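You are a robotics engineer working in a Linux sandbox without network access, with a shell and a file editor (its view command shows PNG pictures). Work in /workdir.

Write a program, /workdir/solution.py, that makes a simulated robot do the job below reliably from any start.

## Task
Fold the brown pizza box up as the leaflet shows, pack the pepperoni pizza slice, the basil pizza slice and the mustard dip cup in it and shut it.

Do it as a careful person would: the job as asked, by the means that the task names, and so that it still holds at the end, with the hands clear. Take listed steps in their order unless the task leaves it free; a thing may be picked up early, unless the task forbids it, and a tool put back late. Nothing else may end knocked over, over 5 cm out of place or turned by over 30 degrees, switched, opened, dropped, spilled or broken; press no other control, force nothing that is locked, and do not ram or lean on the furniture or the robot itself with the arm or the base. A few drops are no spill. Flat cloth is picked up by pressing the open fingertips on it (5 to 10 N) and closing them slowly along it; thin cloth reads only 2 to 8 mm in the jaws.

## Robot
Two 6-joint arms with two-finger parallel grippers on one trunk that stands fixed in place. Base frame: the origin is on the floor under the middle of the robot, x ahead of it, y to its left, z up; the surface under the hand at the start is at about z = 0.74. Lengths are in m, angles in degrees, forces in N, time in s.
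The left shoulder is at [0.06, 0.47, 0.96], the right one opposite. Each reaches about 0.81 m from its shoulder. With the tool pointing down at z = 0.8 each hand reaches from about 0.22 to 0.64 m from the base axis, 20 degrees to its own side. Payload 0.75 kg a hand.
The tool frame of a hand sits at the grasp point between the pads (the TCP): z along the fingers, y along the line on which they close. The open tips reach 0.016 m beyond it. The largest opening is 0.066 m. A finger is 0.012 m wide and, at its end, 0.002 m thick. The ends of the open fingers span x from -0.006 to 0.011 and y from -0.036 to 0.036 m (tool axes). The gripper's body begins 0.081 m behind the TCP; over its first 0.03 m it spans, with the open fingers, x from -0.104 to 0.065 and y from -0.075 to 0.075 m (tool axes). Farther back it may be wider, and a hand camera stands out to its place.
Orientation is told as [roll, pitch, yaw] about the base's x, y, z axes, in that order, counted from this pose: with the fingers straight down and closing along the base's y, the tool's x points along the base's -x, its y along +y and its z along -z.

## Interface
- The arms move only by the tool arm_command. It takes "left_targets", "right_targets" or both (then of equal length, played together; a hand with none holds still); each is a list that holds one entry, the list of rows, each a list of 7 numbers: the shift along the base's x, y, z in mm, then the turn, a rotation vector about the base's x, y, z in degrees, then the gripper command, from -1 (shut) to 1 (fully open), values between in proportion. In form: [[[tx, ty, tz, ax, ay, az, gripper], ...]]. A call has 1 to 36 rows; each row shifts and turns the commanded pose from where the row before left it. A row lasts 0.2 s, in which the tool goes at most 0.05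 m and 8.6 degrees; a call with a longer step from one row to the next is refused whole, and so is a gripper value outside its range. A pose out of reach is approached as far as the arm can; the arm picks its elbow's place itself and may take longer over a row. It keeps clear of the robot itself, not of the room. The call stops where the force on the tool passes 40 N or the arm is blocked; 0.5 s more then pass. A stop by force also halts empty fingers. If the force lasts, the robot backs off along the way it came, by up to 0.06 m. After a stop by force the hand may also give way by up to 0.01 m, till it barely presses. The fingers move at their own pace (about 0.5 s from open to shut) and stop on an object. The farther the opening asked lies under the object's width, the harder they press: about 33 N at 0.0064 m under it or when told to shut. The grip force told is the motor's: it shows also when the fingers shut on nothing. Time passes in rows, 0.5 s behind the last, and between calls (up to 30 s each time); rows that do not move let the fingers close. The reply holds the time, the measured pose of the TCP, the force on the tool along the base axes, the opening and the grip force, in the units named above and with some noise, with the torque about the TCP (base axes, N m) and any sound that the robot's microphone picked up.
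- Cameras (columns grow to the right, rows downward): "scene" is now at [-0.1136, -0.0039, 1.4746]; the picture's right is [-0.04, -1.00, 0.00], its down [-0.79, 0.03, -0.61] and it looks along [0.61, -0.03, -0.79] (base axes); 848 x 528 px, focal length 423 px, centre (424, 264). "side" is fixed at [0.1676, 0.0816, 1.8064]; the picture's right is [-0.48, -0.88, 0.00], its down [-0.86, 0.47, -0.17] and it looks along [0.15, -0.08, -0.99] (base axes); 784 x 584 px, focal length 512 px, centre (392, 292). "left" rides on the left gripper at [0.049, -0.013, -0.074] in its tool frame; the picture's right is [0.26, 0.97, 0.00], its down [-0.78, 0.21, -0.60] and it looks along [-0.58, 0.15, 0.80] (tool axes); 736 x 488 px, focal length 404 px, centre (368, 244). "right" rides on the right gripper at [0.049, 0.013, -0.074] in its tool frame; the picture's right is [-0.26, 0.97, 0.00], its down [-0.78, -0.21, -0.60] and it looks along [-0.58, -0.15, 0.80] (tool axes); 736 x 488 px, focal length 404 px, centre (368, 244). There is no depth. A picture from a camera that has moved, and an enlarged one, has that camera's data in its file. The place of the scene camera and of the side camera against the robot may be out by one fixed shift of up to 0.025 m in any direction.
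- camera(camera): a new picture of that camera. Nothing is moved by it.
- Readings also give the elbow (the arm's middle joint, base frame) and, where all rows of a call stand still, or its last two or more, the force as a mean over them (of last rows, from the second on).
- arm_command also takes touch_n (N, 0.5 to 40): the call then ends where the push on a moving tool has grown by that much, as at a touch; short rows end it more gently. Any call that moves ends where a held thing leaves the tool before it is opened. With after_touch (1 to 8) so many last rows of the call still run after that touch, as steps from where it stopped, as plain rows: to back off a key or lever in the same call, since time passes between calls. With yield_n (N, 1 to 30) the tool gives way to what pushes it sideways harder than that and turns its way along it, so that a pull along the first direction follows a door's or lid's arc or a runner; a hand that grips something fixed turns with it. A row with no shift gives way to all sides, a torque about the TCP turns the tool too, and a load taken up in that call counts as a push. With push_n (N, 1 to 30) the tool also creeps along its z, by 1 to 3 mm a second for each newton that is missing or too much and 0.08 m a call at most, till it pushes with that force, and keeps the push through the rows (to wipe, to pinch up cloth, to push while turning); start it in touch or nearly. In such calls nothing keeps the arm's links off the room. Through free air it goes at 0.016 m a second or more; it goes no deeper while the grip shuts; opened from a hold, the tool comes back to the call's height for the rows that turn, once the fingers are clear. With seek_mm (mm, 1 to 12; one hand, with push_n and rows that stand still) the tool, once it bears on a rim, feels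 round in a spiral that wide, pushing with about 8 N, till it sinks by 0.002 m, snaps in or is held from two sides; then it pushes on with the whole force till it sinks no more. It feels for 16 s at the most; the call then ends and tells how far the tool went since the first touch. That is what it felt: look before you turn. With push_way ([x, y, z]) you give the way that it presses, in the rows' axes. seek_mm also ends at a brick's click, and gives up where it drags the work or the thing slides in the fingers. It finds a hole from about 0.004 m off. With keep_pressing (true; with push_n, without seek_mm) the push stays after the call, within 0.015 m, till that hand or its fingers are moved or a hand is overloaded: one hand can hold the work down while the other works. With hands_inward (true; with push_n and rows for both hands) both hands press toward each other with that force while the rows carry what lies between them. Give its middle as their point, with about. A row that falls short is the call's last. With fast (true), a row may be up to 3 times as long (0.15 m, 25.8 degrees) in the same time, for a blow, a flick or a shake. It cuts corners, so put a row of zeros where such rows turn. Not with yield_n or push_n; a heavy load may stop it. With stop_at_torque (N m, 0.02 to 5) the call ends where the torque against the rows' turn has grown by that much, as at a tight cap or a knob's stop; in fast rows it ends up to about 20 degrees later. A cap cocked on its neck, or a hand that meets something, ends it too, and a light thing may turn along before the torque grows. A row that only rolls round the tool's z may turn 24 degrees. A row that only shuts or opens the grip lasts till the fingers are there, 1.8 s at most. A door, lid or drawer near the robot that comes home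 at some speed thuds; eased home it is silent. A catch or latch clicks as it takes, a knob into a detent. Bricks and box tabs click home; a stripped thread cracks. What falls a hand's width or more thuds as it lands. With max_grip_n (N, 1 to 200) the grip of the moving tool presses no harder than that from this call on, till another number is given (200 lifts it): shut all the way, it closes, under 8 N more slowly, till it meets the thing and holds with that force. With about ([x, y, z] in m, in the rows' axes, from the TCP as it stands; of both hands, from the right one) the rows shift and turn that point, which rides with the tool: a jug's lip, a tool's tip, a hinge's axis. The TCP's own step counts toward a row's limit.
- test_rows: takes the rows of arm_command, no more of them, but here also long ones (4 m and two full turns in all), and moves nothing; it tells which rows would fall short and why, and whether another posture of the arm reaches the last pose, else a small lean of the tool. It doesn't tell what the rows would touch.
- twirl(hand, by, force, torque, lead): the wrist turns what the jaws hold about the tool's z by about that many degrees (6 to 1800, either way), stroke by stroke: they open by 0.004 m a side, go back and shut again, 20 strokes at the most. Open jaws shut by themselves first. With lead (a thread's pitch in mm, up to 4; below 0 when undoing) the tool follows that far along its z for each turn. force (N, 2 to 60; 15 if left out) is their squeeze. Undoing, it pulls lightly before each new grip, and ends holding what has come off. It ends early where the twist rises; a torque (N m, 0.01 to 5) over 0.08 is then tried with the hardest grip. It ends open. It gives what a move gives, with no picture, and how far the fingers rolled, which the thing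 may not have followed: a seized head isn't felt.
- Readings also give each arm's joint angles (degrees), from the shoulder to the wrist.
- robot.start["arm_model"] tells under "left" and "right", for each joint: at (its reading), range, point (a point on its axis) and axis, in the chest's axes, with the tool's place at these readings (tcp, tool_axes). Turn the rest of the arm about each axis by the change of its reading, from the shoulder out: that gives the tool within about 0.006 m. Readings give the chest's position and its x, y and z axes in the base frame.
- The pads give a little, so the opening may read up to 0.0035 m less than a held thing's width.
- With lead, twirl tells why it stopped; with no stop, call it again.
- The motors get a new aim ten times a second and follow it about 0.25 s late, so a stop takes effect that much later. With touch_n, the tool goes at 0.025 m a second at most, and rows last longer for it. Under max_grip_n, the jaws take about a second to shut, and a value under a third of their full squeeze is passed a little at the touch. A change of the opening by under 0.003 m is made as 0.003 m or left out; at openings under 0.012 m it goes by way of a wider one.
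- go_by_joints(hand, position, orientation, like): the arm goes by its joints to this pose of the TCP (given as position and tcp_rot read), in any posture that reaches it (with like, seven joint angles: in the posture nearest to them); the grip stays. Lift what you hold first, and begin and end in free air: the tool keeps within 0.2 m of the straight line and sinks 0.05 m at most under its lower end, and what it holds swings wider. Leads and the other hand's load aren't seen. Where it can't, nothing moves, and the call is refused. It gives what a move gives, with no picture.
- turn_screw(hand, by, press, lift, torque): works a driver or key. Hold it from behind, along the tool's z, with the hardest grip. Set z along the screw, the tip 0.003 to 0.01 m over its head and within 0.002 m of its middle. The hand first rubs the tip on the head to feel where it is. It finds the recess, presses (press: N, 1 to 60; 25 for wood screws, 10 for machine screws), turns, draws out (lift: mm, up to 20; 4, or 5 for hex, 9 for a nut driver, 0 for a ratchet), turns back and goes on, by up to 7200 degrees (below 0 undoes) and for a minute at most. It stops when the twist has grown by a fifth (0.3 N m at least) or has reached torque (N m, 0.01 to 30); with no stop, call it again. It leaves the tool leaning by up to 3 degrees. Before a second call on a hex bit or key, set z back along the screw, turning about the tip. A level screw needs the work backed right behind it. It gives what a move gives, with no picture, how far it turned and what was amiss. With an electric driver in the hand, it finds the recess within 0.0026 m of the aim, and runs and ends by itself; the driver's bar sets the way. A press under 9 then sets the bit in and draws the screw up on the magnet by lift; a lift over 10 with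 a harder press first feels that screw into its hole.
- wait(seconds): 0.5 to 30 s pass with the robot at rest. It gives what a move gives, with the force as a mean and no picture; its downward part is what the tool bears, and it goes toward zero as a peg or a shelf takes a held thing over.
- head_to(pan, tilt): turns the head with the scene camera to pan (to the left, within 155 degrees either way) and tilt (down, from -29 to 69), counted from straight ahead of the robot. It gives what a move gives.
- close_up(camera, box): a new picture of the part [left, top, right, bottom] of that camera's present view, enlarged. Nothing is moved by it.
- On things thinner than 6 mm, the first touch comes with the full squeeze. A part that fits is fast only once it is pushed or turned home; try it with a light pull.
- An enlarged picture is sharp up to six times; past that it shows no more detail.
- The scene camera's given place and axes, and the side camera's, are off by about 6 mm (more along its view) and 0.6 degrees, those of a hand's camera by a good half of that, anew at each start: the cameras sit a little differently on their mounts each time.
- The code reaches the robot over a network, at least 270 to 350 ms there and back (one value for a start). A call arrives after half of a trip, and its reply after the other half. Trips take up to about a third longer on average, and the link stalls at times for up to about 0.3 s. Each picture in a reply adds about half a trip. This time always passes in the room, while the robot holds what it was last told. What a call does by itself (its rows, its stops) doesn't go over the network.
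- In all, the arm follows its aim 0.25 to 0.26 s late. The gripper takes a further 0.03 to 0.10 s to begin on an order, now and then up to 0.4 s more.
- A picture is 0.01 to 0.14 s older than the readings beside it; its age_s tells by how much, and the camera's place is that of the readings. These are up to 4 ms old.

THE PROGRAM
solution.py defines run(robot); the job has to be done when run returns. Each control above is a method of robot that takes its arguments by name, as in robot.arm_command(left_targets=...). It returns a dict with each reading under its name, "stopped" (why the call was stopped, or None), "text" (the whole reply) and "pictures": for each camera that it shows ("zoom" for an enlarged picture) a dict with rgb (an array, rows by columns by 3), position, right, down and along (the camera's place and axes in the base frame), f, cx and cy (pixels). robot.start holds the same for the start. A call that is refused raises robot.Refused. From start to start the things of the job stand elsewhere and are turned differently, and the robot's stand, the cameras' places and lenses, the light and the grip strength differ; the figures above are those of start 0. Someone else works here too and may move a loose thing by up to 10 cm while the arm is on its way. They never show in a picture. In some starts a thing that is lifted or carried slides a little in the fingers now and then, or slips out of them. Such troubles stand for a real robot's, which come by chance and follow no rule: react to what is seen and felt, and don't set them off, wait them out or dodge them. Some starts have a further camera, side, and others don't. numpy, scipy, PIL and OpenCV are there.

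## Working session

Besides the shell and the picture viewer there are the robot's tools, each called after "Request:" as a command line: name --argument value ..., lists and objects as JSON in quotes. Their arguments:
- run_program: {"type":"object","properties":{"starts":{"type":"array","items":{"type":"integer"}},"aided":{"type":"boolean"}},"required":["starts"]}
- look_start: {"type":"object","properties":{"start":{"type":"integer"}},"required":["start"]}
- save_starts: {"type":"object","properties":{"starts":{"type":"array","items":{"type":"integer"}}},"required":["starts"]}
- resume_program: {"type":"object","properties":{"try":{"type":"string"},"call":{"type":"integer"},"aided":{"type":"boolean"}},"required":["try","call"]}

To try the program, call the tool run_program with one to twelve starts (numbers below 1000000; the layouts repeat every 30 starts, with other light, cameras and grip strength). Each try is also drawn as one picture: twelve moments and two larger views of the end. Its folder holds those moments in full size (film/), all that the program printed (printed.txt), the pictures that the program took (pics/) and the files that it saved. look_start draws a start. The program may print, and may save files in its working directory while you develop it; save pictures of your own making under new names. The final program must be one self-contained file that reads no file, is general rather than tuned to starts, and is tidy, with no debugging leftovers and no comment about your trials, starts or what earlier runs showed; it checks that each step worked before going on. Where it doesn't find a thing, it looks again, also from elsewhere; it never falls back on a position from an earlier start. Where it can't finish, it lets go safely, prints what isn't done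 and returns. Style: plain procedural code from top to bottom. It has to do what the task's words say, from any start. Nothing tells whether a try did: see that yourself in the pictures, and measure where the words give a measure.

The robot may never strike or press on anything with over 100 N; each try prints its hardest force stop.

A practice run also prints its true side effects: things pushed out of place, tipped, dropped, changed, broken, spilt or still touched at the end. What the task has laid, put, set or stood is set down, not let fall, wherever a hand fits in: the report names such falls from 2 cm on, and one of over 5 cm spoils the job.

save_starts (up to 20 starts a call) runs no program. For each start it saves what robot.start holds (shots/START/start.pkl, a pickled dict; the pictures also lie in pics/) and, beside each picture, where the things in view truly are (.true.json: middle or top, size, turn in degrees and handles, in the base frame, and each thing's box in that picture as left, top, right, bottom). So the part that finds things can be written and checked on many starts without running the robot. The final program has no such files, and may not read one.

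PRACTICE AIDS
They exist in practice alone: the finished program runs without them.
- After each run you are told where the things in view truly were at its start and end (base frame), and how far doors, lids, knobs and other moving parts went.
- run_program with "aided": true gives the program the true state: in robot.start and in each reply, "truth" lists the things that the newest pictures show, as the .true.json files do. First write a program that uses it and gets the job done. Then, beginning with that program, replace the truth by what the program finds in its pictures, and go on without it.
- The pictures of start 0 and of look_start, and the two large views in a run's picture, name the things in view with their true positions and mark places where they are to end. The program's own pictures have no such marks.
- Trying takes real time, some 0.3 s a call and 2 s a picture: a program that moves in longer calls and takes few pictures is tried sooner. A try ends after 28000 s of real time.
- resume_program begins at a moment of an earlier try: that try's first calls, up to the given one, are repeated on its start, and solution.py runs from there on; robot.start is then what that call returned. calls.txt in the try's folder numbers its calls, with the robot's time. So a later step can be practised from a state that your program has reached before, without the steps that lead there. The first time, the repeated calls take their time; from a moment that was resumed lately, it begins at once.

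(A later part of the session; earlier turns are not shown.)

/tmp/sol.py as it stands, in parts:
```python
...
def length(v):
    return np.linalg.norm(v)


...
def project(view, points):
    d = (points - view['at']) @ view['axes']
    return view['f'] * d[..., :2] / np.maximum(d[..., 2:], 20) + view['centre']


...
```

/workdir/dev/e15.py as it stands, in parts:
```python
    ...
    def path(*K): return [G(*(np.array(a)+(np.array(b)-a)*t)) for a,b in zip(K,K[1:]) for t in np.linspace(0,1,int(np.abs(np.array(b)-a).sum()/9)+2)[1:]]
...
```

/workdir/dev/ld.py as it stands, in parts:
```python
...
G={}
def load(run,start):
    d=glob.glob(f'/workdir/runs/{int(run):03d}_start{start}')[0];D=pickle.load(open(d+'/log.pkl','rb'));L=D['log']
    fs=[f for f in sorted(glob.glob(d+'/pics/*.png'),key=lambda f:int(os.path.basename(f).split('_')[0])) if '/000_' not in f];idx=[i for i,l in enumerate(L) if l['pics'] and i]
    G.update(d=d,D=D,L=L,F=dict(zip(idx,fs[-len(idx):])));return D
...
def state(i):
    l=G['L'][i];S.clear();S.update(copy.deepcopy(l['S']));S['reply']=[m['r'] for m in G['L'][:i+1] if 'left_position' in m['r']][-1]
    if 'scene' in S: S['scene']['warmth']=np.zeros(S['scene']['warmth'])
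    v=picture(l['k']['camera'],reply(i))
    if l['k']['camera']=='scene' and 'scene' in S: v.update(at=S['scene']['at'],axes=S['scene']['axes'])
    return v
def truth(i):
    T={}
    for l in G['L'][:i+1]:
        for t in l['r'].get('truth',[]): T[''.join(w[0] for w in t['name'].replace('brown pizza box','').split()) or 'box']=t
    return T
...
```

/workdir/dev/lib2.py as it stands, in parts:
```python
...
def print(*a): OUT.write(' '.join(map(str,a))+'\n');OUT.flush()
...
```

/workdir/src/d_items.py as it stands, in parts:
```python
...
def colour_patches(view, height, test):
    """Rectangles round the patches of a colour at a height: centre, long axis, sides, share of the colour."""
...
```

```bash
cd /workdir; for f in c1 e7 e10 e12 e14 e15 e16; do echo "#### $f"; cat dev/$f.py; done
```

```text
#### c1
def hold(h,p,z,N=22,up=70):
    w=W([*p,3],z,np.cross(Z,z),g=66);w=by(w,[0,0,6*abs(w['R'][2,0])])
    go(**{h:[by(w,[0,0,up]),by(w,[0,0,12])]},free=True)
    go(**{h:[by(w,[0,0,4],step=4),by(w,[0,0,-1],step=3),by(w,[0,0,-1],F=[0,0,-N],n=2)]});look('held',h)
    S['hold']=h;S['N']=N
    return by(w,[0,0,-1],F=[0,0,-N])
def brace(F,n): return dict(F=[-.5*F[0],-.5*F[1],-S['N']],n=n)
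def work(h,ws,n=2,**k):
    ws=[ws] if isinstance(ws,dict) else ws;ws=[dict(w,n=w.get('n',n),step=99) for w in ws]
    return go(**{h:ws,S['hold']:[brace(w.get('F',[0,0,0]),w['n']) for w in ws]},**k)
def reach(h,w,tol=1.,tag=''):
    e=np.zeros(3)
    for i in range(4):
        work(h,by(w,e));d=w['p']-tip(h);look(f'{tag} reach',h)
        if np.linalg.norm(d[:2]@unit(w['F'][:2]))<tol: break
        e+=.8*d
def let(h,up=15): go(**{h:[dict(d=[0,0,1],n=2),dict(d=[0,0,up])]},free=True)
def tool(u,lam,sl,yaw=10):
    "sl: vector along the edge, the way and angle by which the body leans"
    a=np.linalg.norm(sl);e=unit(sl);v=u*cd(yaw)+e*sd(yaw);y=v*cd(lam)-Z*sd(lam);z=-Z*cd(lam)-v*sd(lam);x=np.cross(y,z);x*=np.sign(x@e)
    return z*cd(a)-x*sd(a),y
def engage(h,c,u,L,zy,N,up=25):
    w=W(c+u*(L+6),*zy,f=1,g=66);w=by(w,[0,0,6*abs(w['R'][2,0])])
    go(**{h:[by(w,[0,0,up]),by(w,[0,0,8])]},free=True)
    work(h,[by(w,[0,0,4],n=1),by(w,[0,0,-1]),by(w,[0,0,-1],F=[0,0,-5],n=1)])
    w=at(w,c+u*(L+1)+Z*min(w['p'][2],tip(h)[2]));work(h,[dict(w,F=-6*u-3*Z),dict(w,F=-N*u-(3+3*(u[0]>0))*Z)]);show('in',h)
    return at(w,tip(h))
def prise(h,c,u,L,zy,N=11,top=27,up=70,T=4.5):
    c0=c
    for k in range(7):
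        w=engage(h,c0,u,L,zy,N,up if k==0 else 25);c=w['p']-u*L
        def arc(a,N): r=u*cd(a)+Z*sd(a);t=Z*cd(a)-u*sd(a);return at(w,c+L*r,F=-N*r+min(a/13,1)*T*t)
        work(h,[arc(a,N) for a in [0,1]+list(range(3,top+1,3))],1);ok=(tip(h)-arc(top,N)['p'])@u>-8 or 'dry' in S
        look('prised' if ok else 'SLIP',h)
        if ok: break
        work(h,[by(arc(top,0),Z*10,F=[0,0,0])],4);reframe()
    work(h,[dict(arc(top,0),F=[0,0,0]),by(arc(top,0),u*14,F=[0,0,0])],3);reframe();show('free',h)
def side(h,sx,y,lam,sl,tops,N):
    u=sx*X;prise(h,np.array([sx*94,y-55,0.]),u,48,tool(u,lam,sl),N);c=np.array([sx*94,y,0.])
    w=engage(h,c,u,48,tool(u,lam+3,sl,0),6);c=c+Z*1.5;zz=w['R'][:,2]
    def arc(a,k=1):
        r=u*cd(a)+Z*sd(a);t=Z*cd(a)-u*sd(a);m=np.interp(a,[70,85],[0,1]);o=np.interp(a,[15,50,80,130],[8,8,10,12]);f=min(15,90-a)
        return at(w,c+(48-o*m)*r-1.5*t+o*(1-m)*zz,F=k*np.interp(a,[12,25,60,130],[7,8,5.5,5.5])*(Z*sd(f)-u*cd(f)))
    work(h,[arc(a) for a in range(14,47,4)],1);show('45',h)
    work(h,[arc(a) for a in range(50,76,5)],1);show('75',h)
    work(h,[arc(b) for b in np.linspace(80,135,8)],1)
    for k in np.arange(1,4.1,.3):
        d=tip(h)-c;a=np.degrees(np.arctan2(d[2],d@u))+2.7;print('   ',round(k,1),round(a))
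        if a>tops-1.5 or 'dry' in S: break
        work(h,arc(tops+2,k),1)
    work(h,arc(tops,k-1),1);note(S['robot'].wait(seconds=12));look(tops,h)
    work(h,[arc(135)]+[arc(b,k) for b,k in zip(np.linspace(130,65,6),np.linspace(1,0,6))],1);look('rest',h)
    go(**{h:dict(d=[0,0,60])})
def fake(x,y,yaw):
    if 'dry' in S: S['T'][''].update(centre=[x/1000,y/1000,.741],yaw=yaw+180);S['T']['back wall']['axis']=rot(Z,yaw)[:,0]
def slide(x,y):
    h=S['hold'];o,B=S['B'];d=B.T@([x,y,740]-o)
    go(**{h:[dict(F=[0,0,-7],n=2),dict(d=d,F=3.5*unit(d)-7*Z,step=10),dict(F=[0,0,-7],n=2),dict(F=[0,0,-S['N']],n=2)]})
    fake(x,y,np.degrees(np.arctan2(B[1,0],B[0,0])));reframe();print('at',S['B'][0]);show('slid',h)
def branch(h,ws):
    o,B=S['B'];best=None
    for s in(1,-1):
        v=[dict(w,R=w['R']*[s,s,1],f=w['f']*s,keep=1) for w in ws];q=np.r_[S[h]['q'][:3],0,70,0];Q=[]
        for w in v: q=solve(h,o+B@w['p']-B@w['R']@tipoff(0,0),B@w['R'],q)[0];Q.append(q[5])
        Q=np.array(Q);Q-=360*np.round(Q.mean()/360);c=9*max(0,np.abs(Q).max()-160)+abs(Q[0]-S[h]['q'][5])/9
        if best is None or c<best[0]: best=(c,v)
    return best[1]
def ear(h,sx,sy,ts=89,top=163):
    H=np.array([sx*94,sy*95.5,1.5]);up=sx*X*cd(ts)+Z*sd(ts);n=Z*cd(ts)-sx*X*sd(ts)
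    A=list(np.linspace(-4,top,22));ws=branch(h,[W(H+32*up+44*(sy*Y*cd(a)+n*sd(a)),-up,n*cd(a)-sy*Y*sd(a),g=0) for a in A])
    go(**{h:[by(ws[0],45*Z-12*n,g=50),by(ws[0],-12*n,g=50,step=15)]},free=True)
    go(**{h:dict(ws[0],n=3)},kw=dict(max_grip_n=15));show('pinched',h)
    go(**{h:ws[1:13]},turn=8.4);look('mid',h)
    go(**{h:ws[13:]},turn=8.4);look('top',h)
    go(**{h:ws[:11:-1]+[dict(ws[12],g=30,n=2)]},turn=8.4);go(**{h:dict(d=[0,0,50])},free=True);look('rest',h)
def drag(x,y,yaw,N=9):
    P={'left':(np.array([0,40.]),lean(0,12)),'right':(np.array([0,-220.]),lean(0,-12))};w={}
    for h,(p,z) in P.items(): w[h]=W([*p,4.2],z,X,g=66)
    go(**{h:[by(w[h],[0,0,70]),by(w[h],[0,0,12])] for h in w},free=True)
    go(**{h:[by(w[h],[0,0,4],step=4),by(w[h],[0,0,-1],step=3),by(w[h],[0,0,-1],F=[0,0,-N],n=2)] for h in w});look('held',*w)
    o,B=S['B'];R=B.T@rot(Z,yaw);t={h:dict(w[h],p=B.T@([x,y,740]-o)+R@tip(h)-Z,R=R@w[h]['R']) for h in w};e={h:np.zeros(3) for h in w}
    for i in range(1):
        d={h:(t[h]['p']-tip(h))*[1,1,0] for h in w};m=max(np.linalg.norm(v) for v in d.values())
        if m<3: break
        for h in w: e[h]+=d[h]*(i>0)
        go(**{h:by(t[h],e[h],F=-N*Z+.5*N*d[h]/max(5,np.linalg.norm(d[h])),n=int(m/8)+2) for h in w});look('dragged',*w)
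    for h in w: t[h]=at(t[h],tip(h))
    go(**{h:[dict(t[h],F=-N*Z,n=2),dict(t[h],n=2),by(t[h],[0,0,80])] for h in w},free=True)
    if 'dry' in S: S['T'][''].update(centre=[x/1000,y/1000,.741],yaw=yaw+180);S['T']['back wall']['axis']=rot(Z,yaw)[:,0]
    reframe();print('at',S['B'][0],S['T']['']['yaw'])
#### e7
def run(robot):
    init(robot);reframe()
    go(right=W([-40,-150,150],lean(0,-20),X),left=W([0,200,150],lean(0,20),X),free=True)
    w=hold('right',[22,-15],lean(0,-29),18);reframe()
    side('left',-1,60,8,8*Y,152,11)
    go(left=dict(d=[60,70,20]));slide(345,85);let('right',20);reframe();print('=== near',len(LOG)-1)
    hold('right',[-22,-15],lean(0,-29),17,20);reframe()
    side('left',1,60,7,10*Y,152,10)
    let('right',20);reframe();print('=== sides',len(LOG)-1)
    hold('right',[0,-25],lean(0,-29),12,20);reframe()
    ear('left',1,1);slide(372,70)
    ear('left',-1,1)
    slide(366,-20)
    let('right',90);go(right=dict(d=[0,-130,20]));reframe();print('=== front ears',len(LOG)-1)
    hold('left',[0,25],lean(0,29),12,90);reframe()
    ear('right',1,-1)
    ear('right',-1,-1)
    let('left',90);go(left=dict(d=[0,130,40]),right=dict(d=[0,-130,40]));look('end');zoom('scene',[0,0,0],200);print('=== ears',len(LOG)-1)
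    dump()
#### e10
def front(h):
    c=np.array([0,99,0.]);prise(h,c,Y,100.7,tool(Y,8,3*X,6),8,30,T=2)
    w=engage(h,c,Y,98,tool(Y,10,3*X,0),3);c=c+1.5*Z
    def arc(a,k=1):
        r=Y*cd(a)+Z*sd(a);t=Z*cd(a)-Y*sd(a);m=np.interp(a,[65,85],[0,1]);f=min(15,90-a);g=np.interp(a,[50,90],[66,30])
        return at(w,c+(100.7-15*m)*r-1.5*t+12*(1-m)*w['R'][:,2],F=k*np.interp(a,[10,25,60],[4,4,2.2])*(Z*sd(f)-Y*cd(f)),g=g)
    work(h,[arc(a) for a in range(9,46,4)],1);look('45',h)
    work(h,[arc(a) for a in range(50,91,5)],1);look('90',h)
    work(h,[arc(70,.5),arc(55,.2),arc(40,0),by(arc(40,0),12*Y)],2);look('rest',h)
    def P(i,o,F=(0,0)):
        d=np.array(o,float)-i;return W([0,*i],lean(0,np.degrees(np.arctan2(-d[1],d[0]))),Y,f=-1,g=np.hypot(*d)-2,F=[0,*F])
    def Q(y,z,F=(0,0)): return P([y,z],[y+49,z-34],F)
    go(**{h:[dict(d=[0,10,45]),Q(195,105),Q(192,58)]},free=True)
    work(h,[Q(99+88*cd(a),2+88*sd(a),(-1.5,.5)) for a in range(45,91,5)],1);look('90',h)
    work(h,[P([82,83],[130,50],(-1,-1)),P([68,72],[112,38],(-1,-1.5))],3);look('150',h);zoom('scene',[0,70,30],140)
    work(h,[P([62,58],[106,33],(-1,-2.5))],3);look('175',h)
    work(h,[P([57,45],[102,28],(-2,-4))],3);look('200',h)
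    work(h,[P([57,29],[101,20],(-1,-6))],3);look('215',h)
    work(h,[P([65,16],[101,14],(-1,-7))],3);look('230',h)
    work(h,[P([75,8],[101,8],(-1,-6))],3);look('250',h);zoom('scene',[0,70,30],140)
    v=W([0,90,8],lean(0,0),Y,f=0,g=0,F=[0,0,-4])
    work(h,[dict(v,n=2)],1,kw=dict(max_grip_n=200));look('pinch',h);print(S['r']['left_grip_force'])
    work(h,[by(v,[0,5,0],n=4)],1);look('pinch',h);print(S['r']['left_grip_force']);zoom('scene',[0,70,30],140)
    for a in (8,16,0,-8,0):
        v=W([0,95,9],lean(0,a),Y,f=0,g=0,F=[0,0,-3]);work(h,v,3);look('rock %d'%a,h)
    work(h,[dict(v,g=30,n=3)],1);go(**{h:dict(d=[0,0,60])},free=True);look('rest',h);zoom('scene',[0,70,30],140)
def run(robot):
    S['n0']=116
    init(robot);note(robot.arm_command(left_targets=[[[0]*6+[1]]],max_grip_n=200));cam('scene');reframe()
    hold('right',[0,-30],lean(0,-29),14,90);reframe()
    front('left')
    let('right',90);print('=== front',len(LOG)+115)
    dump()
#### e12
def seat(h):
    w=W([0,96,51],lean(0,0),X,f=0,g=66)
    go(**{h:[by(w,[0,0,30]),by(w,[0,0,8])]},free=True)
    go(**{h:[by(w,[0,0,2],n=2),dict(w,F=[0,0,-15],n=3)]});look('seat',h)
    go(**{h:[dict(w,n=2),by(w,[0,0,40])]},free=True);look('seated',h)
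def back(h):
    c=np.array([0,-99,0.]);u=-Y;L=275.5
    for k in range(4):
        w=engage(h,c,u,L,tool(u,8,3*X,6),5,70 if k==0 else 25);c1=w['p']-u*L
        def arc(a,N): r=u*cd(a)+Z*sd(a);t=Z*cd(a)-u*sd(a);return at(w,c1+L*r,F=-N*r+min(a/13,1)*1*t)
        work(h,[arc(a,5) for a in [0,.3,.7,1.5,2.5]+list(range(4,27,2))],1);look('prised',h)
        work(h,[dict(arc(26,0),F=[0,0,0])]+[by(arc(a,0),u*(26-a)*.7,F=[0,0,0]) for a in (22,18,14,10)],2);look('free',h)
        if S['T']['back wall']['now']>1.5: break
    w=W(c+u*(L+12)+Z*2,*tool(u,20,3*X,0),f=1,g=66);go(**{h:[dict(d=u*25),w]},free=True)
    def arc(a):
        r=u*cd(a)+Z*sd(a);t=Z*cd(a)-u*sd(a);m=np.interp(a,[45,75],[0,1])
        return at(w,c+1.5*Z+(L-18*m)*r-1.5*t+14*(1-m)*w['R'][:,2],F=1*t-2*(1-m)*u)
    work(h,[arc(a) for a in range(4,46,3)],1);look('45',h)
    work(h,[arc(a) for a in range(48,97,3)],1);look('96',h)
    note(S['robot'].wait(seconds=10));look('held',h)
    work(h,[arc(a) for a in range(92,55,-4)],1);work(h,[dict(by(arc(52),u*25),F=[0,0,0])],3);look('rest',h)
    go(**{h:dict(d=[0,0,50])},free=True)
def run(robot):
    S['n0']=176
    init(robot);cam('scene');reframe()
    seat('left')
    go(right=dict(d=[0,-150,40]))
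    hold('left',[0,25],lean(0,29),10,90);reframe()
    back('right')
    let('left',90);look('end');cam('scene');zoom('scene',[0,-80,80],250);print('=== back',len(LOG)-1+S['n0'])
    dump()
#### e14
def E(a): return -Y*cd(a)+Z*sd(a)
def chain(b,l):
    c1=np.array([0,-99,1.5])+48*E(b);return c1,c1+188*E(b+l)
def lidnow(dry=(43,18,70)):
    cam('scene');f=S['fresh'];reframe();print('lid',[(S['T'][n]['now'],n in f+S['fresh']) for n in('back wall','lid','lid flap')])
    return dry if 'dry' in S else [S['T'][n]['now'] for n in('back wall','lid','lid flap')]
def rear(h):
    w=W([0,0,0],lean(0,-25),Y,f=1,g=30)
    def arc(b,l,k=0): return at(w,chain(b,l)[1]+22*E(b+l+4)-(k+2)*E(b+l+90))
    K=[(31,12,30),(31,12,5)]+[(b,12+(b-31)/5) for b in range(36,90,6)]+[(90,l) for l in range(25,41,5)]
    go(**{h:[by(arc(*K[0]),[0,-20,40]),arc(*K[0]),arc(*K[1])]},free=True)
    go(**{h:[arc(*k) for k in K[2:]]});cam('scene');look('up',h);note(S['robot'].wait(seconds=10))
    go(**{h:[arc(*k) for k in K[:2:-1]]+[by(arc(*K[2]),[0,-10,70])]},free=True);cam('scene');look('rest',h)
def flap(h):
    b,l,f=lidnow((43,18,0))
    def G(b,l,f,ga,g=0): return W(chain(b,l)[1]+15*E(b+l+f),-E(b+l+f)*cd(ga)+X*sd(ga),E(b+l+f+90),g=g)
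    def path(*K): return [G(*(np.array(a)+(np.array(b)-a)*t),30) for a,b in zip(K,K[1:]) for t in np.linspace(0,1,int(np.abs(np.array(b)-a).sum()/8)+2)[1:]]
    up=[];tw=path((b,l,f),(30,8,120));bk=path((30,8,120),(43,16,70))
    ws=branch(h,[G(b,l,f,30)]+up+tw+bk)
    go(**{h:[by(ws[0],70*E(b+l),g=60),dict(ws[0],g=60,step=15)]},free=True)
    go(**{h:dict(ws[0],n=3)},kw=dict(max_grip_n=200));look('pinched',h)
    go(**{h:ws[1+len(up):-len(bk)]},turn=8.4);cam('scene');look('twisted',h);note(S['robot'].wait(seconds=8))
    go(**{h:ws[-len(bk):]+[dict(ws[-1],g=60,n=2),by(ws[-1],60*E(122),g=60),dict(d=[0,-40,30])]},turn=8.4,free=True);cam('scene');look('rest',h)
def squeeze(h,F0,F1,g0,g1,th):
    def P(fr,ga,a,b,F=0):
        H,u,n,e=fr;a,b=[H+p[0]*u+p[1]*n for p in(a,b)];y=unit(a-b);w=unit(u-y*(u@y))
        return W((a+b)/2+(6*cd(ga)+sd(ga))*w,-e*cd(ga)-w*sd(ga),y,g=np.linalg.norm(a-b)-2,F=F*u)
    def Q(t,r=31): return (r*cd(t)+1.5*sd(t),r*sd(t)-1.5*cd(t))
    ws=branch(h,[P(F0,g0,Q(th-22),(-20,-16))]+[P(F1,g1,*p) for p in[(Q(th-10),(-25,-1.5)),(Q(95),(-25,-1.5),-1),(Q(115),(-25,-1.5),-1),(Q(140,28),(-25,-1.5)),(Q(160,26),(-25,-1.5)),(Q(172,26),(-25,-1.5))]])
    H,u,n,e=F0;out=(e*100+u*15 if g0<50 else u*60+n*10)
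    go(**{h:[by(ws[0],out),by(ws[0],out*.4),dict(ws[0],step=15)]},free=True);look('in',h)
    for i,w in enumerate(ws[1:]):
        go(**{h:w},n=3);cam('scene');show('B%d'%i,h)
        if i in(2,5): zoom('scene',F1[0],120)
    note(S['robot'].wait(seconds=3))
    go(**{h:[dict(w,F=0*u) for w in ws[4::-1]]+[by(ws[0],out)]},n=2,free=True);cam('scene');look('rest',h)
def flap2(h):
    b,l,f=lidnow();F=lambda b,l:(chain(b,l)[1]+10*X,E(b+l),E(b+l+90),X);d=80-b-l;squeeze(h,F(b,l),F(b+.6*d,l+.4*d),55,70,f)
def wing(h,sx):
    b,l,f=lidnow();e,n=E(b+l),E(b+l+90);u=sx*X;H=chain(b,l)[0]+89.5*u
    def rad(a): return u*cd(a)+n*sd(a)
    ws=branch(h,[W(H+158*e+28*rad(a),-e,rad(a+90),g=0) for a in np.linspace(0,118,15)])
    go(**{h:[by(ws[0],110*e,g=46),by(ws[0],30*e,g=46),dict(ws[0],g=46,step=15)]},free=True)
    go(**{h:dict(ws[0],n=3)},kw=dict(max_grip_n=200));look('pinched',h)
    go(**{h:ws[1:]},turn=8.4);look('top',h);zoom('scene',H+140*e,120);note(S['robot'].wait(seconds=5))
    go(**{h:ws[:8:-1]+[dict(ws[8],g=30,n=2)]},turn=8.4);go(**{h:dict(d=95*e)},free=True);look('rest',h)
    b,l,f=lidnow();F=lambda b,l:(chain(b,l)[0]+89.5*u+150*E(b+l),u,E(b+l+90),E(b+l));d=(88 if sx<0 else 75)-b-l
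    squeeze(h,F(b,l),F(b+.6*d,l+.4*d),20 if sx>0 else 5,20 if sx>0 else 22,65)
def run(robot):
    init(robot);restore();cam('scene');reframe();S.update(hold='left',N=14)
    wing('right',1);print('=== wing',len(LOG)-1+S['n0'])
    wing('right',-1);print('=== wing',len(LOG)-1+S['n0'])
    flap('right');print('=== flap',len(LOG)-1+S['n0'])
    flap2('right');print('=== flap',len(LOG)-1+S['n0'])
    cam('scene');zoom('scene',[0,-80,80],250)
    dump()
#### e15
def E(a): return -Y*cd(a)+Z*sd(a)
def chain(b,l):
    c1=np.array([0,-99,1.5])+48*E(b);return c1,c1+188*E(b+l)
def lidnow(dry=(41,16,80)):
    cam('scene');f=S['fresh'];reframe();f=f+S['fresh'];b,l,fl=[S['T'][n]['now'] for n in('back wall','lid','lid flap')]
    if 'dry' in S: return dry
    if 'lid' not in f and 'lid flap' in f:
        o,B=S['B'];d=B.T@(np.array(S['T']['lid flap']['pivot'])*1000-o)-chain(b,l)[0];l=np.degrees(np.arctan2(d[2],-d[1]))-b
    print('lid',b,round(l),fl,[n in f for n in('back wall','lid','lid flap')]);return b,l,fl
def both(tag,h): cam('scene');f=S['fresh'];cam('side');S['fresh']+=f;show(tag,h)
def flap(h,top=130):
    b,l,f=lidnow((41,16,0))
    def G(b,l,f,ga,g=0): return W(chain(b,l)[1]+17*E(b+l+f),-E(b+l+f)*cd(ga)+X*sd(ga),E(b+l+f+90),g=g)
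    def path(*K): return [G(*(np.array(a)+(np.array(b)-a)*t)) for a,b in zip(K,K[1:]) for t in np.linspace(0,1,int(np.abs(np.array(b)-a).sum()/9)+2)[1:]]
    tw=path((b,l,f,5),(b,l,60,20),(24,6,top,25));bk=path((24,6,top,25),(44,18,70,25))
    ws=branch(h,[G(b,l,f,5)]+tw+bk)
    go(**{h:[by(ws[0],70*E(b+l),g=60),dict(ws[0],g=60,step=15)]},free=True)
    go(**{h:dict(ws[0],n=3)},kw=dict(max_grip_n=200));look('pinched',h)
    go(**{h:ws[1:-len(bk)]},turn=8.4);both('twisted',h);note(S['robot'].wait(seconds=8))
    go(**{h:ws[-len(bk):]+[dict(ws[-1],g=50,n=2),by(ws[-1],50*E(132),g=50),by(ws[0],110*E(b+l)+40*Z,g=66)]},turn=8.4,free=True);both('rest',h)
def wing(h,sx,top=150):
    b,l,f=lidnow();e,n=E(b+l),E(b+l+90);u=sx*X;H=chain(b,l)[0]+89.5*u
    def rad(a): return u*cd(a)+n*sd(a)
    def G(a): ga=np.interp(a,[50,130],[0,35]);return W(H+159*e+28*rad(a),-e*cd(ga)-rad(a)*sd(ga),rad(a+90),g=0)
    ws=branch(h,[G(a) for a in np.linspace(0,top,21)])
    go(**{h:[by(ws[0],110*e,g=46),by(ws[0],30*e,g=46),dict(ws[0],g=46,step=15)]},free=True)
    go(**{h:dict(ws[0],n=3)},kw=dict(max_grip_n=200));look('pinched',h)
    go(**{h:ws[1:17]},turn=8.4);both('120',h)
    go(**{h:ws[17:19]},turn=8.4);both('135',h)
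    go(**{h:ws[19:]},turn=8.4);both('top',h);zoom('scene',H+140*e,120);note(S['robot'].wait(seconds=10));both('held',h)
    go(**{h:ws[:11:-1]+[dict(ws[12],g=24,n=2),by(ws[12],100*e+15*n,g=24)]},turn=8.4,free=True);both('rest',h)
def run(robot):
    init(robot);restore();cam('scene');reframe();S.update(hold='left',N=17)
    go(left=dict(F=[0,0,-17]))
    wing('right',1);print('=== wing',len(LOG)-1+S['n0'])
    wing('right',-1);print('=== wing',len(LOG)-1+S['n0'])
    flap('right');print('=== flap',len(LOG)-1+S['n0'])
    cam('scene');zoom('scene',[0,-80,80],250)
    dump()
#### e16
def E(a): return -Y*cd(a)+Z*sd(a)
def chain(b,l):
    c1=np.array([0,-99,1.5])+48*E(b);return c1,c1+188*E(b+l)
def lidnow(dry=(41,16,80)):
    cam('scene');f=S['fresh'];reframe();f=f+S['fresh'];b,l,fl=[S['T'][n]['now'] for n in('back wall','lid','lid flap')]
    if 'dry' in S: return dry
    if 'lid' not in f and 'lid flap' in f:
        o,B=S['B'];d=B.T@(np.array(S['T']['lid flap']['pivot'])*1000-o)-chain(b,l)[0];l=np.degrees(np.arctan2(d[2],-d[1]))-b
    print('lid',b,round(l),fl,[n in f for n in('back wall','lid','lid flap')]);return b,l,fl
def both(tag,h): cam('scene');f=S['fresh'];cam('side');S['fresh']+=f;show(tag,h)
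def shut(h,o):
    b,l,f=lidnow((32,16,74))
    v=W([0,103,30],lean(0,42),Y,f=-1,g=4)
    go(**{o:[by(v,[0,25,90]),by(v,[0,15,0]),by(v,[0,0,0],step=5)]},free=True);both('anchor',o)
    def P(b,l,s,k=0,F=0,g=66):
        t=np.interp(b+l,[110,150],[50,34]);return W(chain(b,l)[0]+s*E(b+l)-(k+2)*E(b+l+90),lean(0,-t),Y,f=1,g=g,F=F*E(b+l+90))
    w=P(b,l,175,28);go(**{h:[by(w,[0,-60,60]),by(w,[0,-20,0]),w]},free=True)
    go(**{h:[P(b,l,172,8),P(b+12,l+4,165),P(b+26,l+7,140),P(72,26,100),P(82,28,70),P(90,33,55,0,1),P(90,45,50,0,2)]},step=12);both('45',h)
    go(**{h:[P(90,55,48,0,2.5),P(90,63,48,0,3),P(90,63,48,0,3,52)]},n=3);both('63',h);zoom('scene',[0,0,50],170)
    def Q(l,s,t=33,k=0,F=(0,0)): 
        e,n=E(90+l),E(180+l);return W(chain(90,l)[0]+s*e-(k+2)*n,n*cd(t)-e*sd(t),Y,f=-1,g=44,F=[0,*F])
    go(**{o:[by(v,[0,30,0]),by(v,[0,45,130]),Q(63,166,k=45)]},free=True)
    go(**{o:[Q(63,166,k=5),Q(68,166),Q(75,166,F=(0,-1))]},step=10);both('75',o)
    go(**{o:[Q(75,155,F=(-2,-1)),Q(75,146,F=(-4,-1))]},n=3);both('tuck',o);zoom('scene',[0,0,50],170)
    go(**{o:[Q(78,146,F=(-4,-1))]},n=3);both('78',o)
    go(**{o:[Q(81,146,F=(-4,-1.5))]},n=3);both('81',o);zoom('scene',[0,0,50],170)
    go(**{o:[Q(82,153,20,F=(-1,-2)),Q(84,156,5,F=(0,-2))]},n=3);both('84',o)
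    go(**{o:[Q(90,156,-5,F=(0,-2)),Q(92,156,-8,F=(0,-4))]},n=3);both('home',o);zoom('scene',[0,0,50],170)
    note(S['robot'].wait(seconds=12))
    go(**{h:[dict(F=[0,0,0],n=2),dict(d=[0,-15,10],step=5),dict(d=[0,-60,80])]},free=True);both('right off',h)
    go(**{o:[dict(F=[0,0,0],n=2),dict(d=[0,0,20],step=4),dict(d=[0,100,80])]},free=True);both('left off',o);zoom('scene',[0,0,50],170)
    note(S['robot'].wait(seconds=10));both('later',o)
def run(robot):
    init(robot);restore();cam('scene');reframe();S.update(hold='left',N=17)
    let('left',90)
    shut('right','left')
    dump()
```

```bash
cd /workdir; cat dev/ct1.py; cat dev/dry2.py; cat dev/mont.py; ./o 054; nproc
```

```text
import sys;sys.path.insert(0,'/workdir/dev')
from ld import *
WP=(((250,50,0),(-8,8),-90),((480,90,0),(7,10),-90),((370,200,0),(0,8),0),((370,120,30),(0,30),0),((370,0,0),(0,29),-90),((450,400,0),(0,0),45))
for run,n in eval(sys.argv[1]):
    D=load(run,n);state(max(G['F']));si=D['sightings'];o=S['origin'].copy();yaw=S['yaw'];S['mirror']=1;Q={}
    for h,s in SIGN.items(): Q[h]=[aim(h,base_pose([p[0],s*p[1],740+p[2]],leaning(l[0],s*l[1]),turn(Z,s*a)@Y))[3] for p,l,a in WP]
    def extra(h,q,e,mode):
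        if mode=='flex': return sag(h,q)*np.r_[0,e[:4],0]
        if mode=='gain': return (q-[35,15,100,0,65,-40])*e*.02
        return 0*q
    def solve(mode,sel):
        def res(x):
            P=[]
            for s in sel:
                k=s['hand']=='right';e=x[15*k:15*k+15].copy();e[:6]+=extra(s['hand'],s['q'],x[33+6*k:39+6*k],mode);at,ax=true_camera(s['hand'],s['q'],s['at'],s['axes'],e)
                P.append(s['weight']@np.r_[s['assumed']@((np.r_[x[30:32],740]-at)@ax-s['origin']),s['assumed']@to_vector(ax.T@turn(Z,x[32])@s['turn'].T)])
            return np.r_[np.ravel(P),x[:30]/np.tile(ARM_DOUBT,2),x[33:]/.5]
        f=least_squares(res,np.r_[np.zeros(30),o[:2],yaw,np.zeros(12)],ftol=1e-4);x=f.x;T=[]
        for k,h in enumerate(HANDS):
            for q in Q[h]:
                p,A=forward(h,q+x[15*k:15*k+6]+extra(h,q,x[33+6*k:39+6*k],mode))[:2];T.append((p+x[15*k+6:15*k+9]+A@tip_offset(0,0)-[*x[30:32],740])@turn(Z,x[32]-yaw))
        return x,2*f.cost,np.array(T),np.sqrt(np.diag(np.linalg.inv(f.jac.T@f.jac)))
    x0,c0,T0,_=solve('',si);print(n,'chi',round(c0),x0[:15],x0[15:30])
    for mode in('flex','gain'):
        x,c,T,sd=solve(mode,si);print(' ',mode,round(c),x[33:],sd[33:39],'dtip',np.sqrt(((T-T0)**2).mean(0)),abs(T-T0).max(0),x[[9,10,11,24,25,26]])
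    for sub in([0,2,4,6,7,9,10,12],[1,3,5,8,11,13,14,15]):
        x,c,T,sd=solve('',[s for i,s in enumerate(si) if i//2 in sub]);print('  sub',round(c),np.sqrt(((T-T0)**2).mean(0)),abs(T-T0).max(0))
# dry run of solution.py's motions: reach, hand-hand, platform, leaflet. Needs main(robot) with perception stubbed by dry_stub().
import sys,pickle,json,glob,os,numpy as np
from scipy.spatial import cKDTree
sys.path.insert(0,'/workdir');os.chdir('/tmp')
import solution as s
from solution import S
def grid(x,y,z,d=8): return np.array(np.meshgrid(*[np.linspace(a,b,int((b-a)/d)+2) for a,b in(x,y,z)])).reshape(3,-1).T
BODY=np.vstack([grid((-22,22),(-79,79),(-101,-75)),grid((45,65),(-20,20),(-85,-65)),grid((-110,0),(-25,25),(-140,-88)),grid((-28,28),(-30,30),(-215,-100))]);HC={}
def hand(g):
    g=int(g)
    if g not in HC:
        P=[BODY]
        for b in range(0,90,6):
            c=min(b,66);q=grid((-3.5-.42*c,8.5+.325*c),(g/2+.08*b,g/2+2+.445*min(b,55)),(16-b,16-b));P+=[q,q*[1,-1,1]]
        HC[g]=np.vstack(P)
    return HC[g]
def cloud(h,q,g):
    p,R=s.true_pose(h,q);P=s.forward(h,q)[2];t=np.linspace(0,1,25)[:,None]
    fo=np.vstack([P[2]+t*(P[4]-P[2])+d for d in np.r_[np.eye(3),-np.eye(3)]*22]);return np.vstack([p+hand(g)@R.T,fo])
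TR={'left':[],'right':[]};_cp=s.command_pose;_move=s.move;_tj=s.true_joints;MISS=[0];ST=dict(rows=0,calls=0,verbose='-v' in sys.argv)
def tj(*a): q,m=_tj(*a);MISS[0]=m;return q,m
def cp(h): TR[h].append((S[h]['q'].copy(),S[h]['gap'],MISS[0]));return _cp(h)
def where():
    f=sys._getframe(2);o=[]
    while f and len(o)<3:
        if f.f_code.co_name not in('work','move','<lambda>','g'): o.append('%s:%d'%(f.f_code.co_name,f.f_lineno))
        f=f.f_back
    return '<'.join(o)
def move(paths,**k):
    for h in TR: TR[h][:]=[(S[h]['q'].copy(),S[h]['gap'],0)]
    MISS[0]=0;_move(paths,**k);n=max(map(len,TR.values()));best=(1e9,0);low=1e9;far=0;msg=[]
    for i in range(n):
        a,b=[cloud(h,*TR[h][min(i,len(TR[h])-1)][:2]) for h in TR];best=min(best,(cKDTree(a).query(b,distance_upper_bound=40)[0].min(),i));c=np.r_[a,b]
        low=min(low,np.where((c[:,0]<178)&(c[:,2]<835),0,c[:,2]).min());c=c[abs(c[:,1])<330];far=max(far,(c[:,0]-.2*(c[:,2]-740)).max(initial=0))
    if best[0]<15: msg.append('HANDS %.0f row %d/%d'%(*best,n))
    if low<733: msg.append('LOW %.0f'%low)
    if far>575: msg.append('LEAFLET %.0f'%far)
    for h in paths:
        Q=np.array([t[0] for t in TR[h]]);m=max(t[2] for t in TR[h][:-1] or [(0,0,0)])
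        if m>1 or Q[:,1].max()>66 or abs(Q[:,5]).max()>170 or abs(Q[:,3]).max()>165 or abs(Q[:,4]).min()<12 or Q[:,4].max()>122 or Q[:,2].min()<10 or ST['verbose']: msg.append(f'{h} miss {m:.0f} q {s.I(Q.min(0))}..{s.I(Q.max(0))}')
    if msg: print(where(),*msg)
s.command_pose=cp;s.move=move;s.true_joints=tj
class Fake:
    def __init__(me,n):
        me.start=st=pickle.load(open(f'/workdir/shots/{n}/start.pkl','rb'));me.r={k:v for k,v in st.items() if k!='pictures'};me.r['text']=''
    def arm_command(me,**k):
        r=me.r=dict(me.r);ST['calls']+=1;ST['rows']+=max(len(v[0]) for a,v in k.items() if 'targets' in a)
        for h in('left','right'):
            if h+'_targets' in k:
                for w in k[h+'_targets'][0]: assert np.linalg.norm(w[:3])<50 and np.linalg.norm(w[3:6])<8.6,w
                q=S[h]['q'];p,R=s.forward(h,q)[:2]
                r[h+'_position']=p/1000;r[h+'_tcp_rot']=s.Rotation.from_matrix(R*[-1,1,-1]).as_euler('xyz',degrees=True);r[h+'_joint angles']=np.insert(q,2,0);r[h+'_grip_width']=S[h]['gap']/1000
        r['clock']=ST['rows']*.2+ST['calls']*.9
        return r
    def wait(me,seconds): ST['rows']+=seconds*5;return me.r
    def head_to(me,**k): return me.r
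import sys,cv2,numpy as np
# mont.py cols width gain files...
c=int(sys.argv[1]);w=int(sys.argv[2]);g=float(sys.argv[3]);fs=sys.argv[4:]
ims=[]
for f in fs:
    im=cv2.imread(f);h=int(w*.66);s=min(w/im.shape[1],h/im.shape[0]);im=cv2.resize(im,None,fx=s,fy=s,interpolation=cv2.INTER_AREA)
    im=(255*(im/255.)**(1/g)).astype('u1');o=np.zeros((h,w,3),'u1');o[:im.shape[0],:im.shape[1]]=im[:h,:w]
    cv2.putText(o,f.split('/')[-1][:-4],(4,14),0,.5,(0,255,255),1);ims.append(o)
while len(ims)%c: ims.append(0*ims[0])
cv2.imwrite('/tmp/m.png',np.vstack([np.hstack(ims[i:i+c]) for i in range(0,len(ims),c)]))
== 054_start1
blank [452.7  84.4 740. ] -14.1 1 [0.459, 0.085, 0.741] 166.0 56.5
edge 216
survey #38 p(429 395) err[-8.2 -1.7] 0 d(511 -458) err[-7.  1.]
pepperoni slice #44 (429 395 740) 57 (15, 0, 1) gap 44.4 4.3 cpu 0.4
   over [ 5.  4. 20.] 1 gap 44.7
   laid [ 5.8 -0.8  0. ]
basil slice #54 (584 355 740) 283 (15, 0, 1) gap 45.5 3.4 cpu 0.4
   over [ 5.  2. 19.] 0 gap 45.5
   laid [-2.3 -0.4  0. ]
dip cup #71 (456 -522 740) 0 (15, 0, 1) gap 50.2 5.0 cpu 2.2
   over [ 3.  0. 23.] 0 gap 50.2
   laid [3.5 1.5 0. ]
pepperoni slice #89 (506 499 740) 57 (15, 0, 1) gap 44.4 4.2 cpu 0.4
   TXT #90 stopped in row 10 (left hand): the held thing left the tool; the commanded pose is now the measured one
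   over [10.  8. 10.] 0 gap 9.7
   laid [-25.5  18.5   0. ]
basil slice #100 (378 400 740) 283 (15, 0, 1) gap 44.4 3.7 cpu 0.5
   over [ 7.  3. 19.] 1 gap 44.9
   laid [-1.8  0.7  0. ]
dip cup #110 (384 -398 740) 0 (15, 0, 1) gap 48.0 5.5 cpu 1.0
   over [ 8.  0. 29.] 0 gap 48.0
   laid [3.5 3.5 0. ]
end #117 b(378 400) err[-8.1 -2.6] -0 d(504 -496) err[-7.5  1.5]
END #117 204.5
== 054_start10
blank [400.5  16.9 740. ] -15.8 1 [0.399, 0.018, 0.741] 165.0 57.1
edge 224
survey #38 p(468 386) err[ 1.2 -2.6] 0 d(507 -440) err[-2.  0.]
pepperoni slice #44 (468 386 740) 59 (15, 0, 1) gap 46.4 2.6 cpu 0.4
   over [-2.  0. 19.] 0 gap 46.4
   laid [ 3.5 -1.9  0. ]
Traceback (most recent call last):
  File "solution.py", line 760, in guarded
    try: f(Proxy(robot))
         ~^^^^^^^^^^^^^^
  File "solution.py", line 771, in main
    c=find_item(name)['centre'];hand='left' if c[1]>0 else 'right';others=[S['items'][n]['centre'] for n in ITEMS if n!=name and n in S['items']]
      ~~~~~~~~~^^^^^^
  File "solution.py", line 671, in find_item
    raise LookupError(f'the {name} was not found')
LookupError: the basil slice was not found

END #61 84.8
== 054_start13
blank [478.2  -9.9 740. ] 13.0 1 [0.481, -0.008, 0.741] -167.0 54.7
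edge 264
survey #38 p(351 387) err[-4.  -3.2] -0 b(655 294) err[-5.4 -4.7] -0 d(434 -440) err[-4.5 -0.5]
pepperoni slice #44 (351 387 740) 34 (15, 0, 1) gap 45.2 2.4 cpu 0.4
   over [-1.  3. 18.] 1 gap 45.2
   laid [4.6 0.6 0. ]
basil slice #54 (655 295 740) 169 (15, 15, -1) gap 47.6 3.9 cpu 0.4
   TXT #55 stopped in row 5 (left hand): the held thing left the tool; the commanded pose is now the measured one
   over [273. -97.  10.] 0 gap 0.0
   laid [ 268.8 -100.9    0. ]
dip cup #69 (434 -440 740) 0 (15, 0, 1) gap 48.1 4.1 cpu 1.1
   over [ 1. -1. 23.] 0 gap 48.1
   laid [-2.  0.  0.]
pepperoni slice #89 (505 501 740) 34 (15, 0, 1) gap 46.5 2.2 cpu 0.4
   over [ 3.  5. 24.] 1 gap 44.7
   laid [5.2 1.9 0. ]
basil slice #99 (649 299 740) 174 (15, 0, -1) gap 45.2 2.2 cpu 0.4
   over [ 0.  3. 18.] 0 gap 45.2
   laid [-0.3 -3.9  0. ]
Traceback (most recent call last):
  File "solution.py", line 760, in guarded
    try: f(Proxy(robot))
         ~^^^^^^^^^^^^^^
  File "solution.py", line 771, in main
    c=find_item(name)['centre'];hand='left' if c[1]>0 else 'right';others=[S['items'][n]['centre'] for n in ITEMS if n!=name and n in S['items']]
      ~~~~~~~~~^^^^^^
  File "solution.py", line 671, in find_item
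    raise LookupError(f'the {name} was not found')
LookupError: the dip cup was not found

END #116 166.0
== 054_start5
blank [435.4  83.1 740. ] 5.6 1 [0.443, 0.088, 0.741] -174.0 59.4
edge 256
survey #38 p(379 396) err[-8.  -7.2] -3 b(597 316) err[-8.9 -9.2] -1 d(530 -431) err[-14.5  -5. ]
pepperoni slice #44 (379 397 740) 346 (15, 0, 1) gap 46.1 2.9 cpu 0.4
   over [ 2.  6. 17.] 1 gap 45.8
   laid [ 4.2 -4.6  0. ]
basil slice #54 (597 316 740) 354 (0, 0, 1) gap 45.4 2.4 cpu 0.5
   over [ 8.  3. 12.] 3 gap 45.8
   laid [ 1.8 -3.6  0. ]
dip cup #64 (530 -430 740) 0 (15, 0, 1) gap 48.3 4.3 cpu 1.0
   over [13.  5. 24.] 0 gap 48.3
   laid [-0.5  1.5  0. ]
pepperoni slice #82 (504 496 740) 344 (15, 0, 1) gap 45.8 3.0 cpu 0.4
   over [ 4.  5. 21.] 0 gap 45.8
   laid [-3.1 -3.8  0. ]
basil slice #92 (382 396 740) 355 (15, 0, 1) gap 46.1 3.2 cpu 0.4
   over [ 6.  5. 21.] 0 gap 46.1
   laid [ 1.5 -2.5  0. ]
dip cup #102 (380 -498 740) 0 (15, 0, 1) gap 49.0 5.8 cpu 1.0
   over [12.  4. 27.] 1 gap 49.0
   laid [-1.5  0.5  0. ]
end #109 b(381 397) err[-6.9 -7.2] -1 d(498 -400) err[-13.5  -4.5]
END #109 181.9
== 054_start7
blank [466.5 117.  740. ] -12.6 1 [0.465, 0.116, 0.741] 167.0 57.0
edge 228
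survey #38 p(418 441) err[-3.1 -1.1] 1 b(678 481) err[-3.2  0.6] 1 d(506 -362) err[4.5 2.5]
pepperoni slice #44 (419 441 740) 73 (15, 0, 1) gap 42.8 5.1 cpu 0.4
   over [-3. -2. 17.] 1 gap 42.8
   laid [5.3 0.3 0. ]
NO GRIP basil slice
dip cup #62 (505 -362 740) 0 (15, 0, 1) gap 49.2 4.8 cpu 1.0
   over [-8. -2. 24.] 2 gap 49.0
Traceback (most recent call last):
  File "solution.py", line 760, in guarded
    try: f(Proxy(robot))
         ~^^^^^^^^^^^^^^
  File "solution.py", line 779, in main
    S['items'][name]['centre']=goal;say('   laid',find_item(name)['centre']-goal)
                                                  ~~~~~~~~~^^^^^^
  File "solution.py", line 671, in find_item
    raise LookupError(f'the {name} was not found')
LookupError: the dip cup was not found

END #76 120.8
== 054_start8
blank [382.3  18.4 740. ] -8.8 1 [0.383, 0.021, 0.741] 171.0 57.2
edge 220
survey #38 p(356 411) err[-3.7 -5. ] -0 b(573 310) err[-4.5 -4. ] -0 d(406 -422) err[ 0.5 -0.5]
pepperoni slice #44 (357 411 740) 42 (15, 0, 1) gap 46.6 2.7 cpu 0.5
   over [-1.  0. 17.] 1 gap 46.6
   laid [ 3.9 -3.3  0. ]
basil slice #54 (574 310 740) 152 (0, 0, -1) gap 46.1 3.0 cpu 0.4
   over [-2.  1. 19.] 0 gap 46.0
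   laid [ 0.3 -4.4  0. ]
dip cup #64 (406 -422 740) 0 (15, 0, 1) gap 47.8 4.6 cpu 1.1
   over [-5. -1. 24.] 1 gap 47.8
   laid [6.5 0.5 0. ]
pepperoni slice #102 (575 522 740) 221 (0, 0, -1) gap 46.4 2.8 cpu 3.1
   over [ 4.  3. 20.] 0 gap 46.4
   laid [ 0.8 -1.3  0. ]
basil slice #112 (380 396 740) 333 (15, 0, 1) gap 46.3 2.6 cpu 0.4
   over [ 0.  2. 23.] 1 gap 46.2
   laid [-5.3 -1.4  0. ]
dip cup #122 (506 -500 740) 0 (15, 0, 1) gap 47.4 3.9 cpu 1.1
   over [-1.  1. 27.] 0 gap 47.4
   laid [-1.5  0.5  0. ]
end #129 b(374 398) err[-4.  -4.7] 1 d(378 -400) err[ 0.5 -1.5]
END #129 195.2
2
```

```bash
cd /workdir; cat > /tmp/it.py <<'E'
import sys;sys.path.insert(0,'/workdir/dev')
from ld import *
out=[]
for n,key,idx in((10,'bps',None),(1,'bps',36),(7,'mdc',None),(13,'mdc',None)):
    load(54,n);cands=sorted(G['F'])[-3:] if idx is None else [idx]
    for i in cands:
        v=state(i);c=np.array(truth(i)[key]['centre'])*1000;p=project(v,c);h,w=v['warmth'].shape
        if 40<p[0]<w-40 and 40<p[1]<h-40:
            x,y=p.astype(int);im=cv2.getRectSubPix(v['rgb'][...,::-1].astype('u1'),(160,160),(float(x),float(y)));out.append(cv2.resize(im,None,fx=2,fy=2))
            print(n,i,c,v['f'])
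            for hh,t in((20,lambda r, g, b: (r - g > 0.62 * (r - b)) & (r - g > 0.14 * (r + g) + 4)),(29,lambda r, g, b: (r - g < 0.4 * (r - b)) & (g - b > 0.36 * (g + b) + 4))):
                print('  ',[(q[0][:2],q[2],round(q[3],2)) for q in colour_patches(v,hh,t) if length(q[0][:2]-c[:2])<70])
            break
cv2.imwrite('/tmp/m.png',np.hstack(out))
E
python3 /tmp/it.py
```

```text
10 59 [630. 337. 750.] 1012.1
   [(array([615.38, 318.49]), array([50.4 , 60.28]), np.float64(0.12))]
   []
1 36 [594. 357. 750.] 1008.7
   [(array([577.44, 384.76]), array([41.65, 50.22]), np.float64(0.15))]
   []
7 75 [ 377. -501.  754.] 1050.0
   []
   []
13 115 [ 503. -499.  754.] 1046.2
   []
   [(array([ 498., -500.]), array([38., 38.]), np.float64(0.84))]
```

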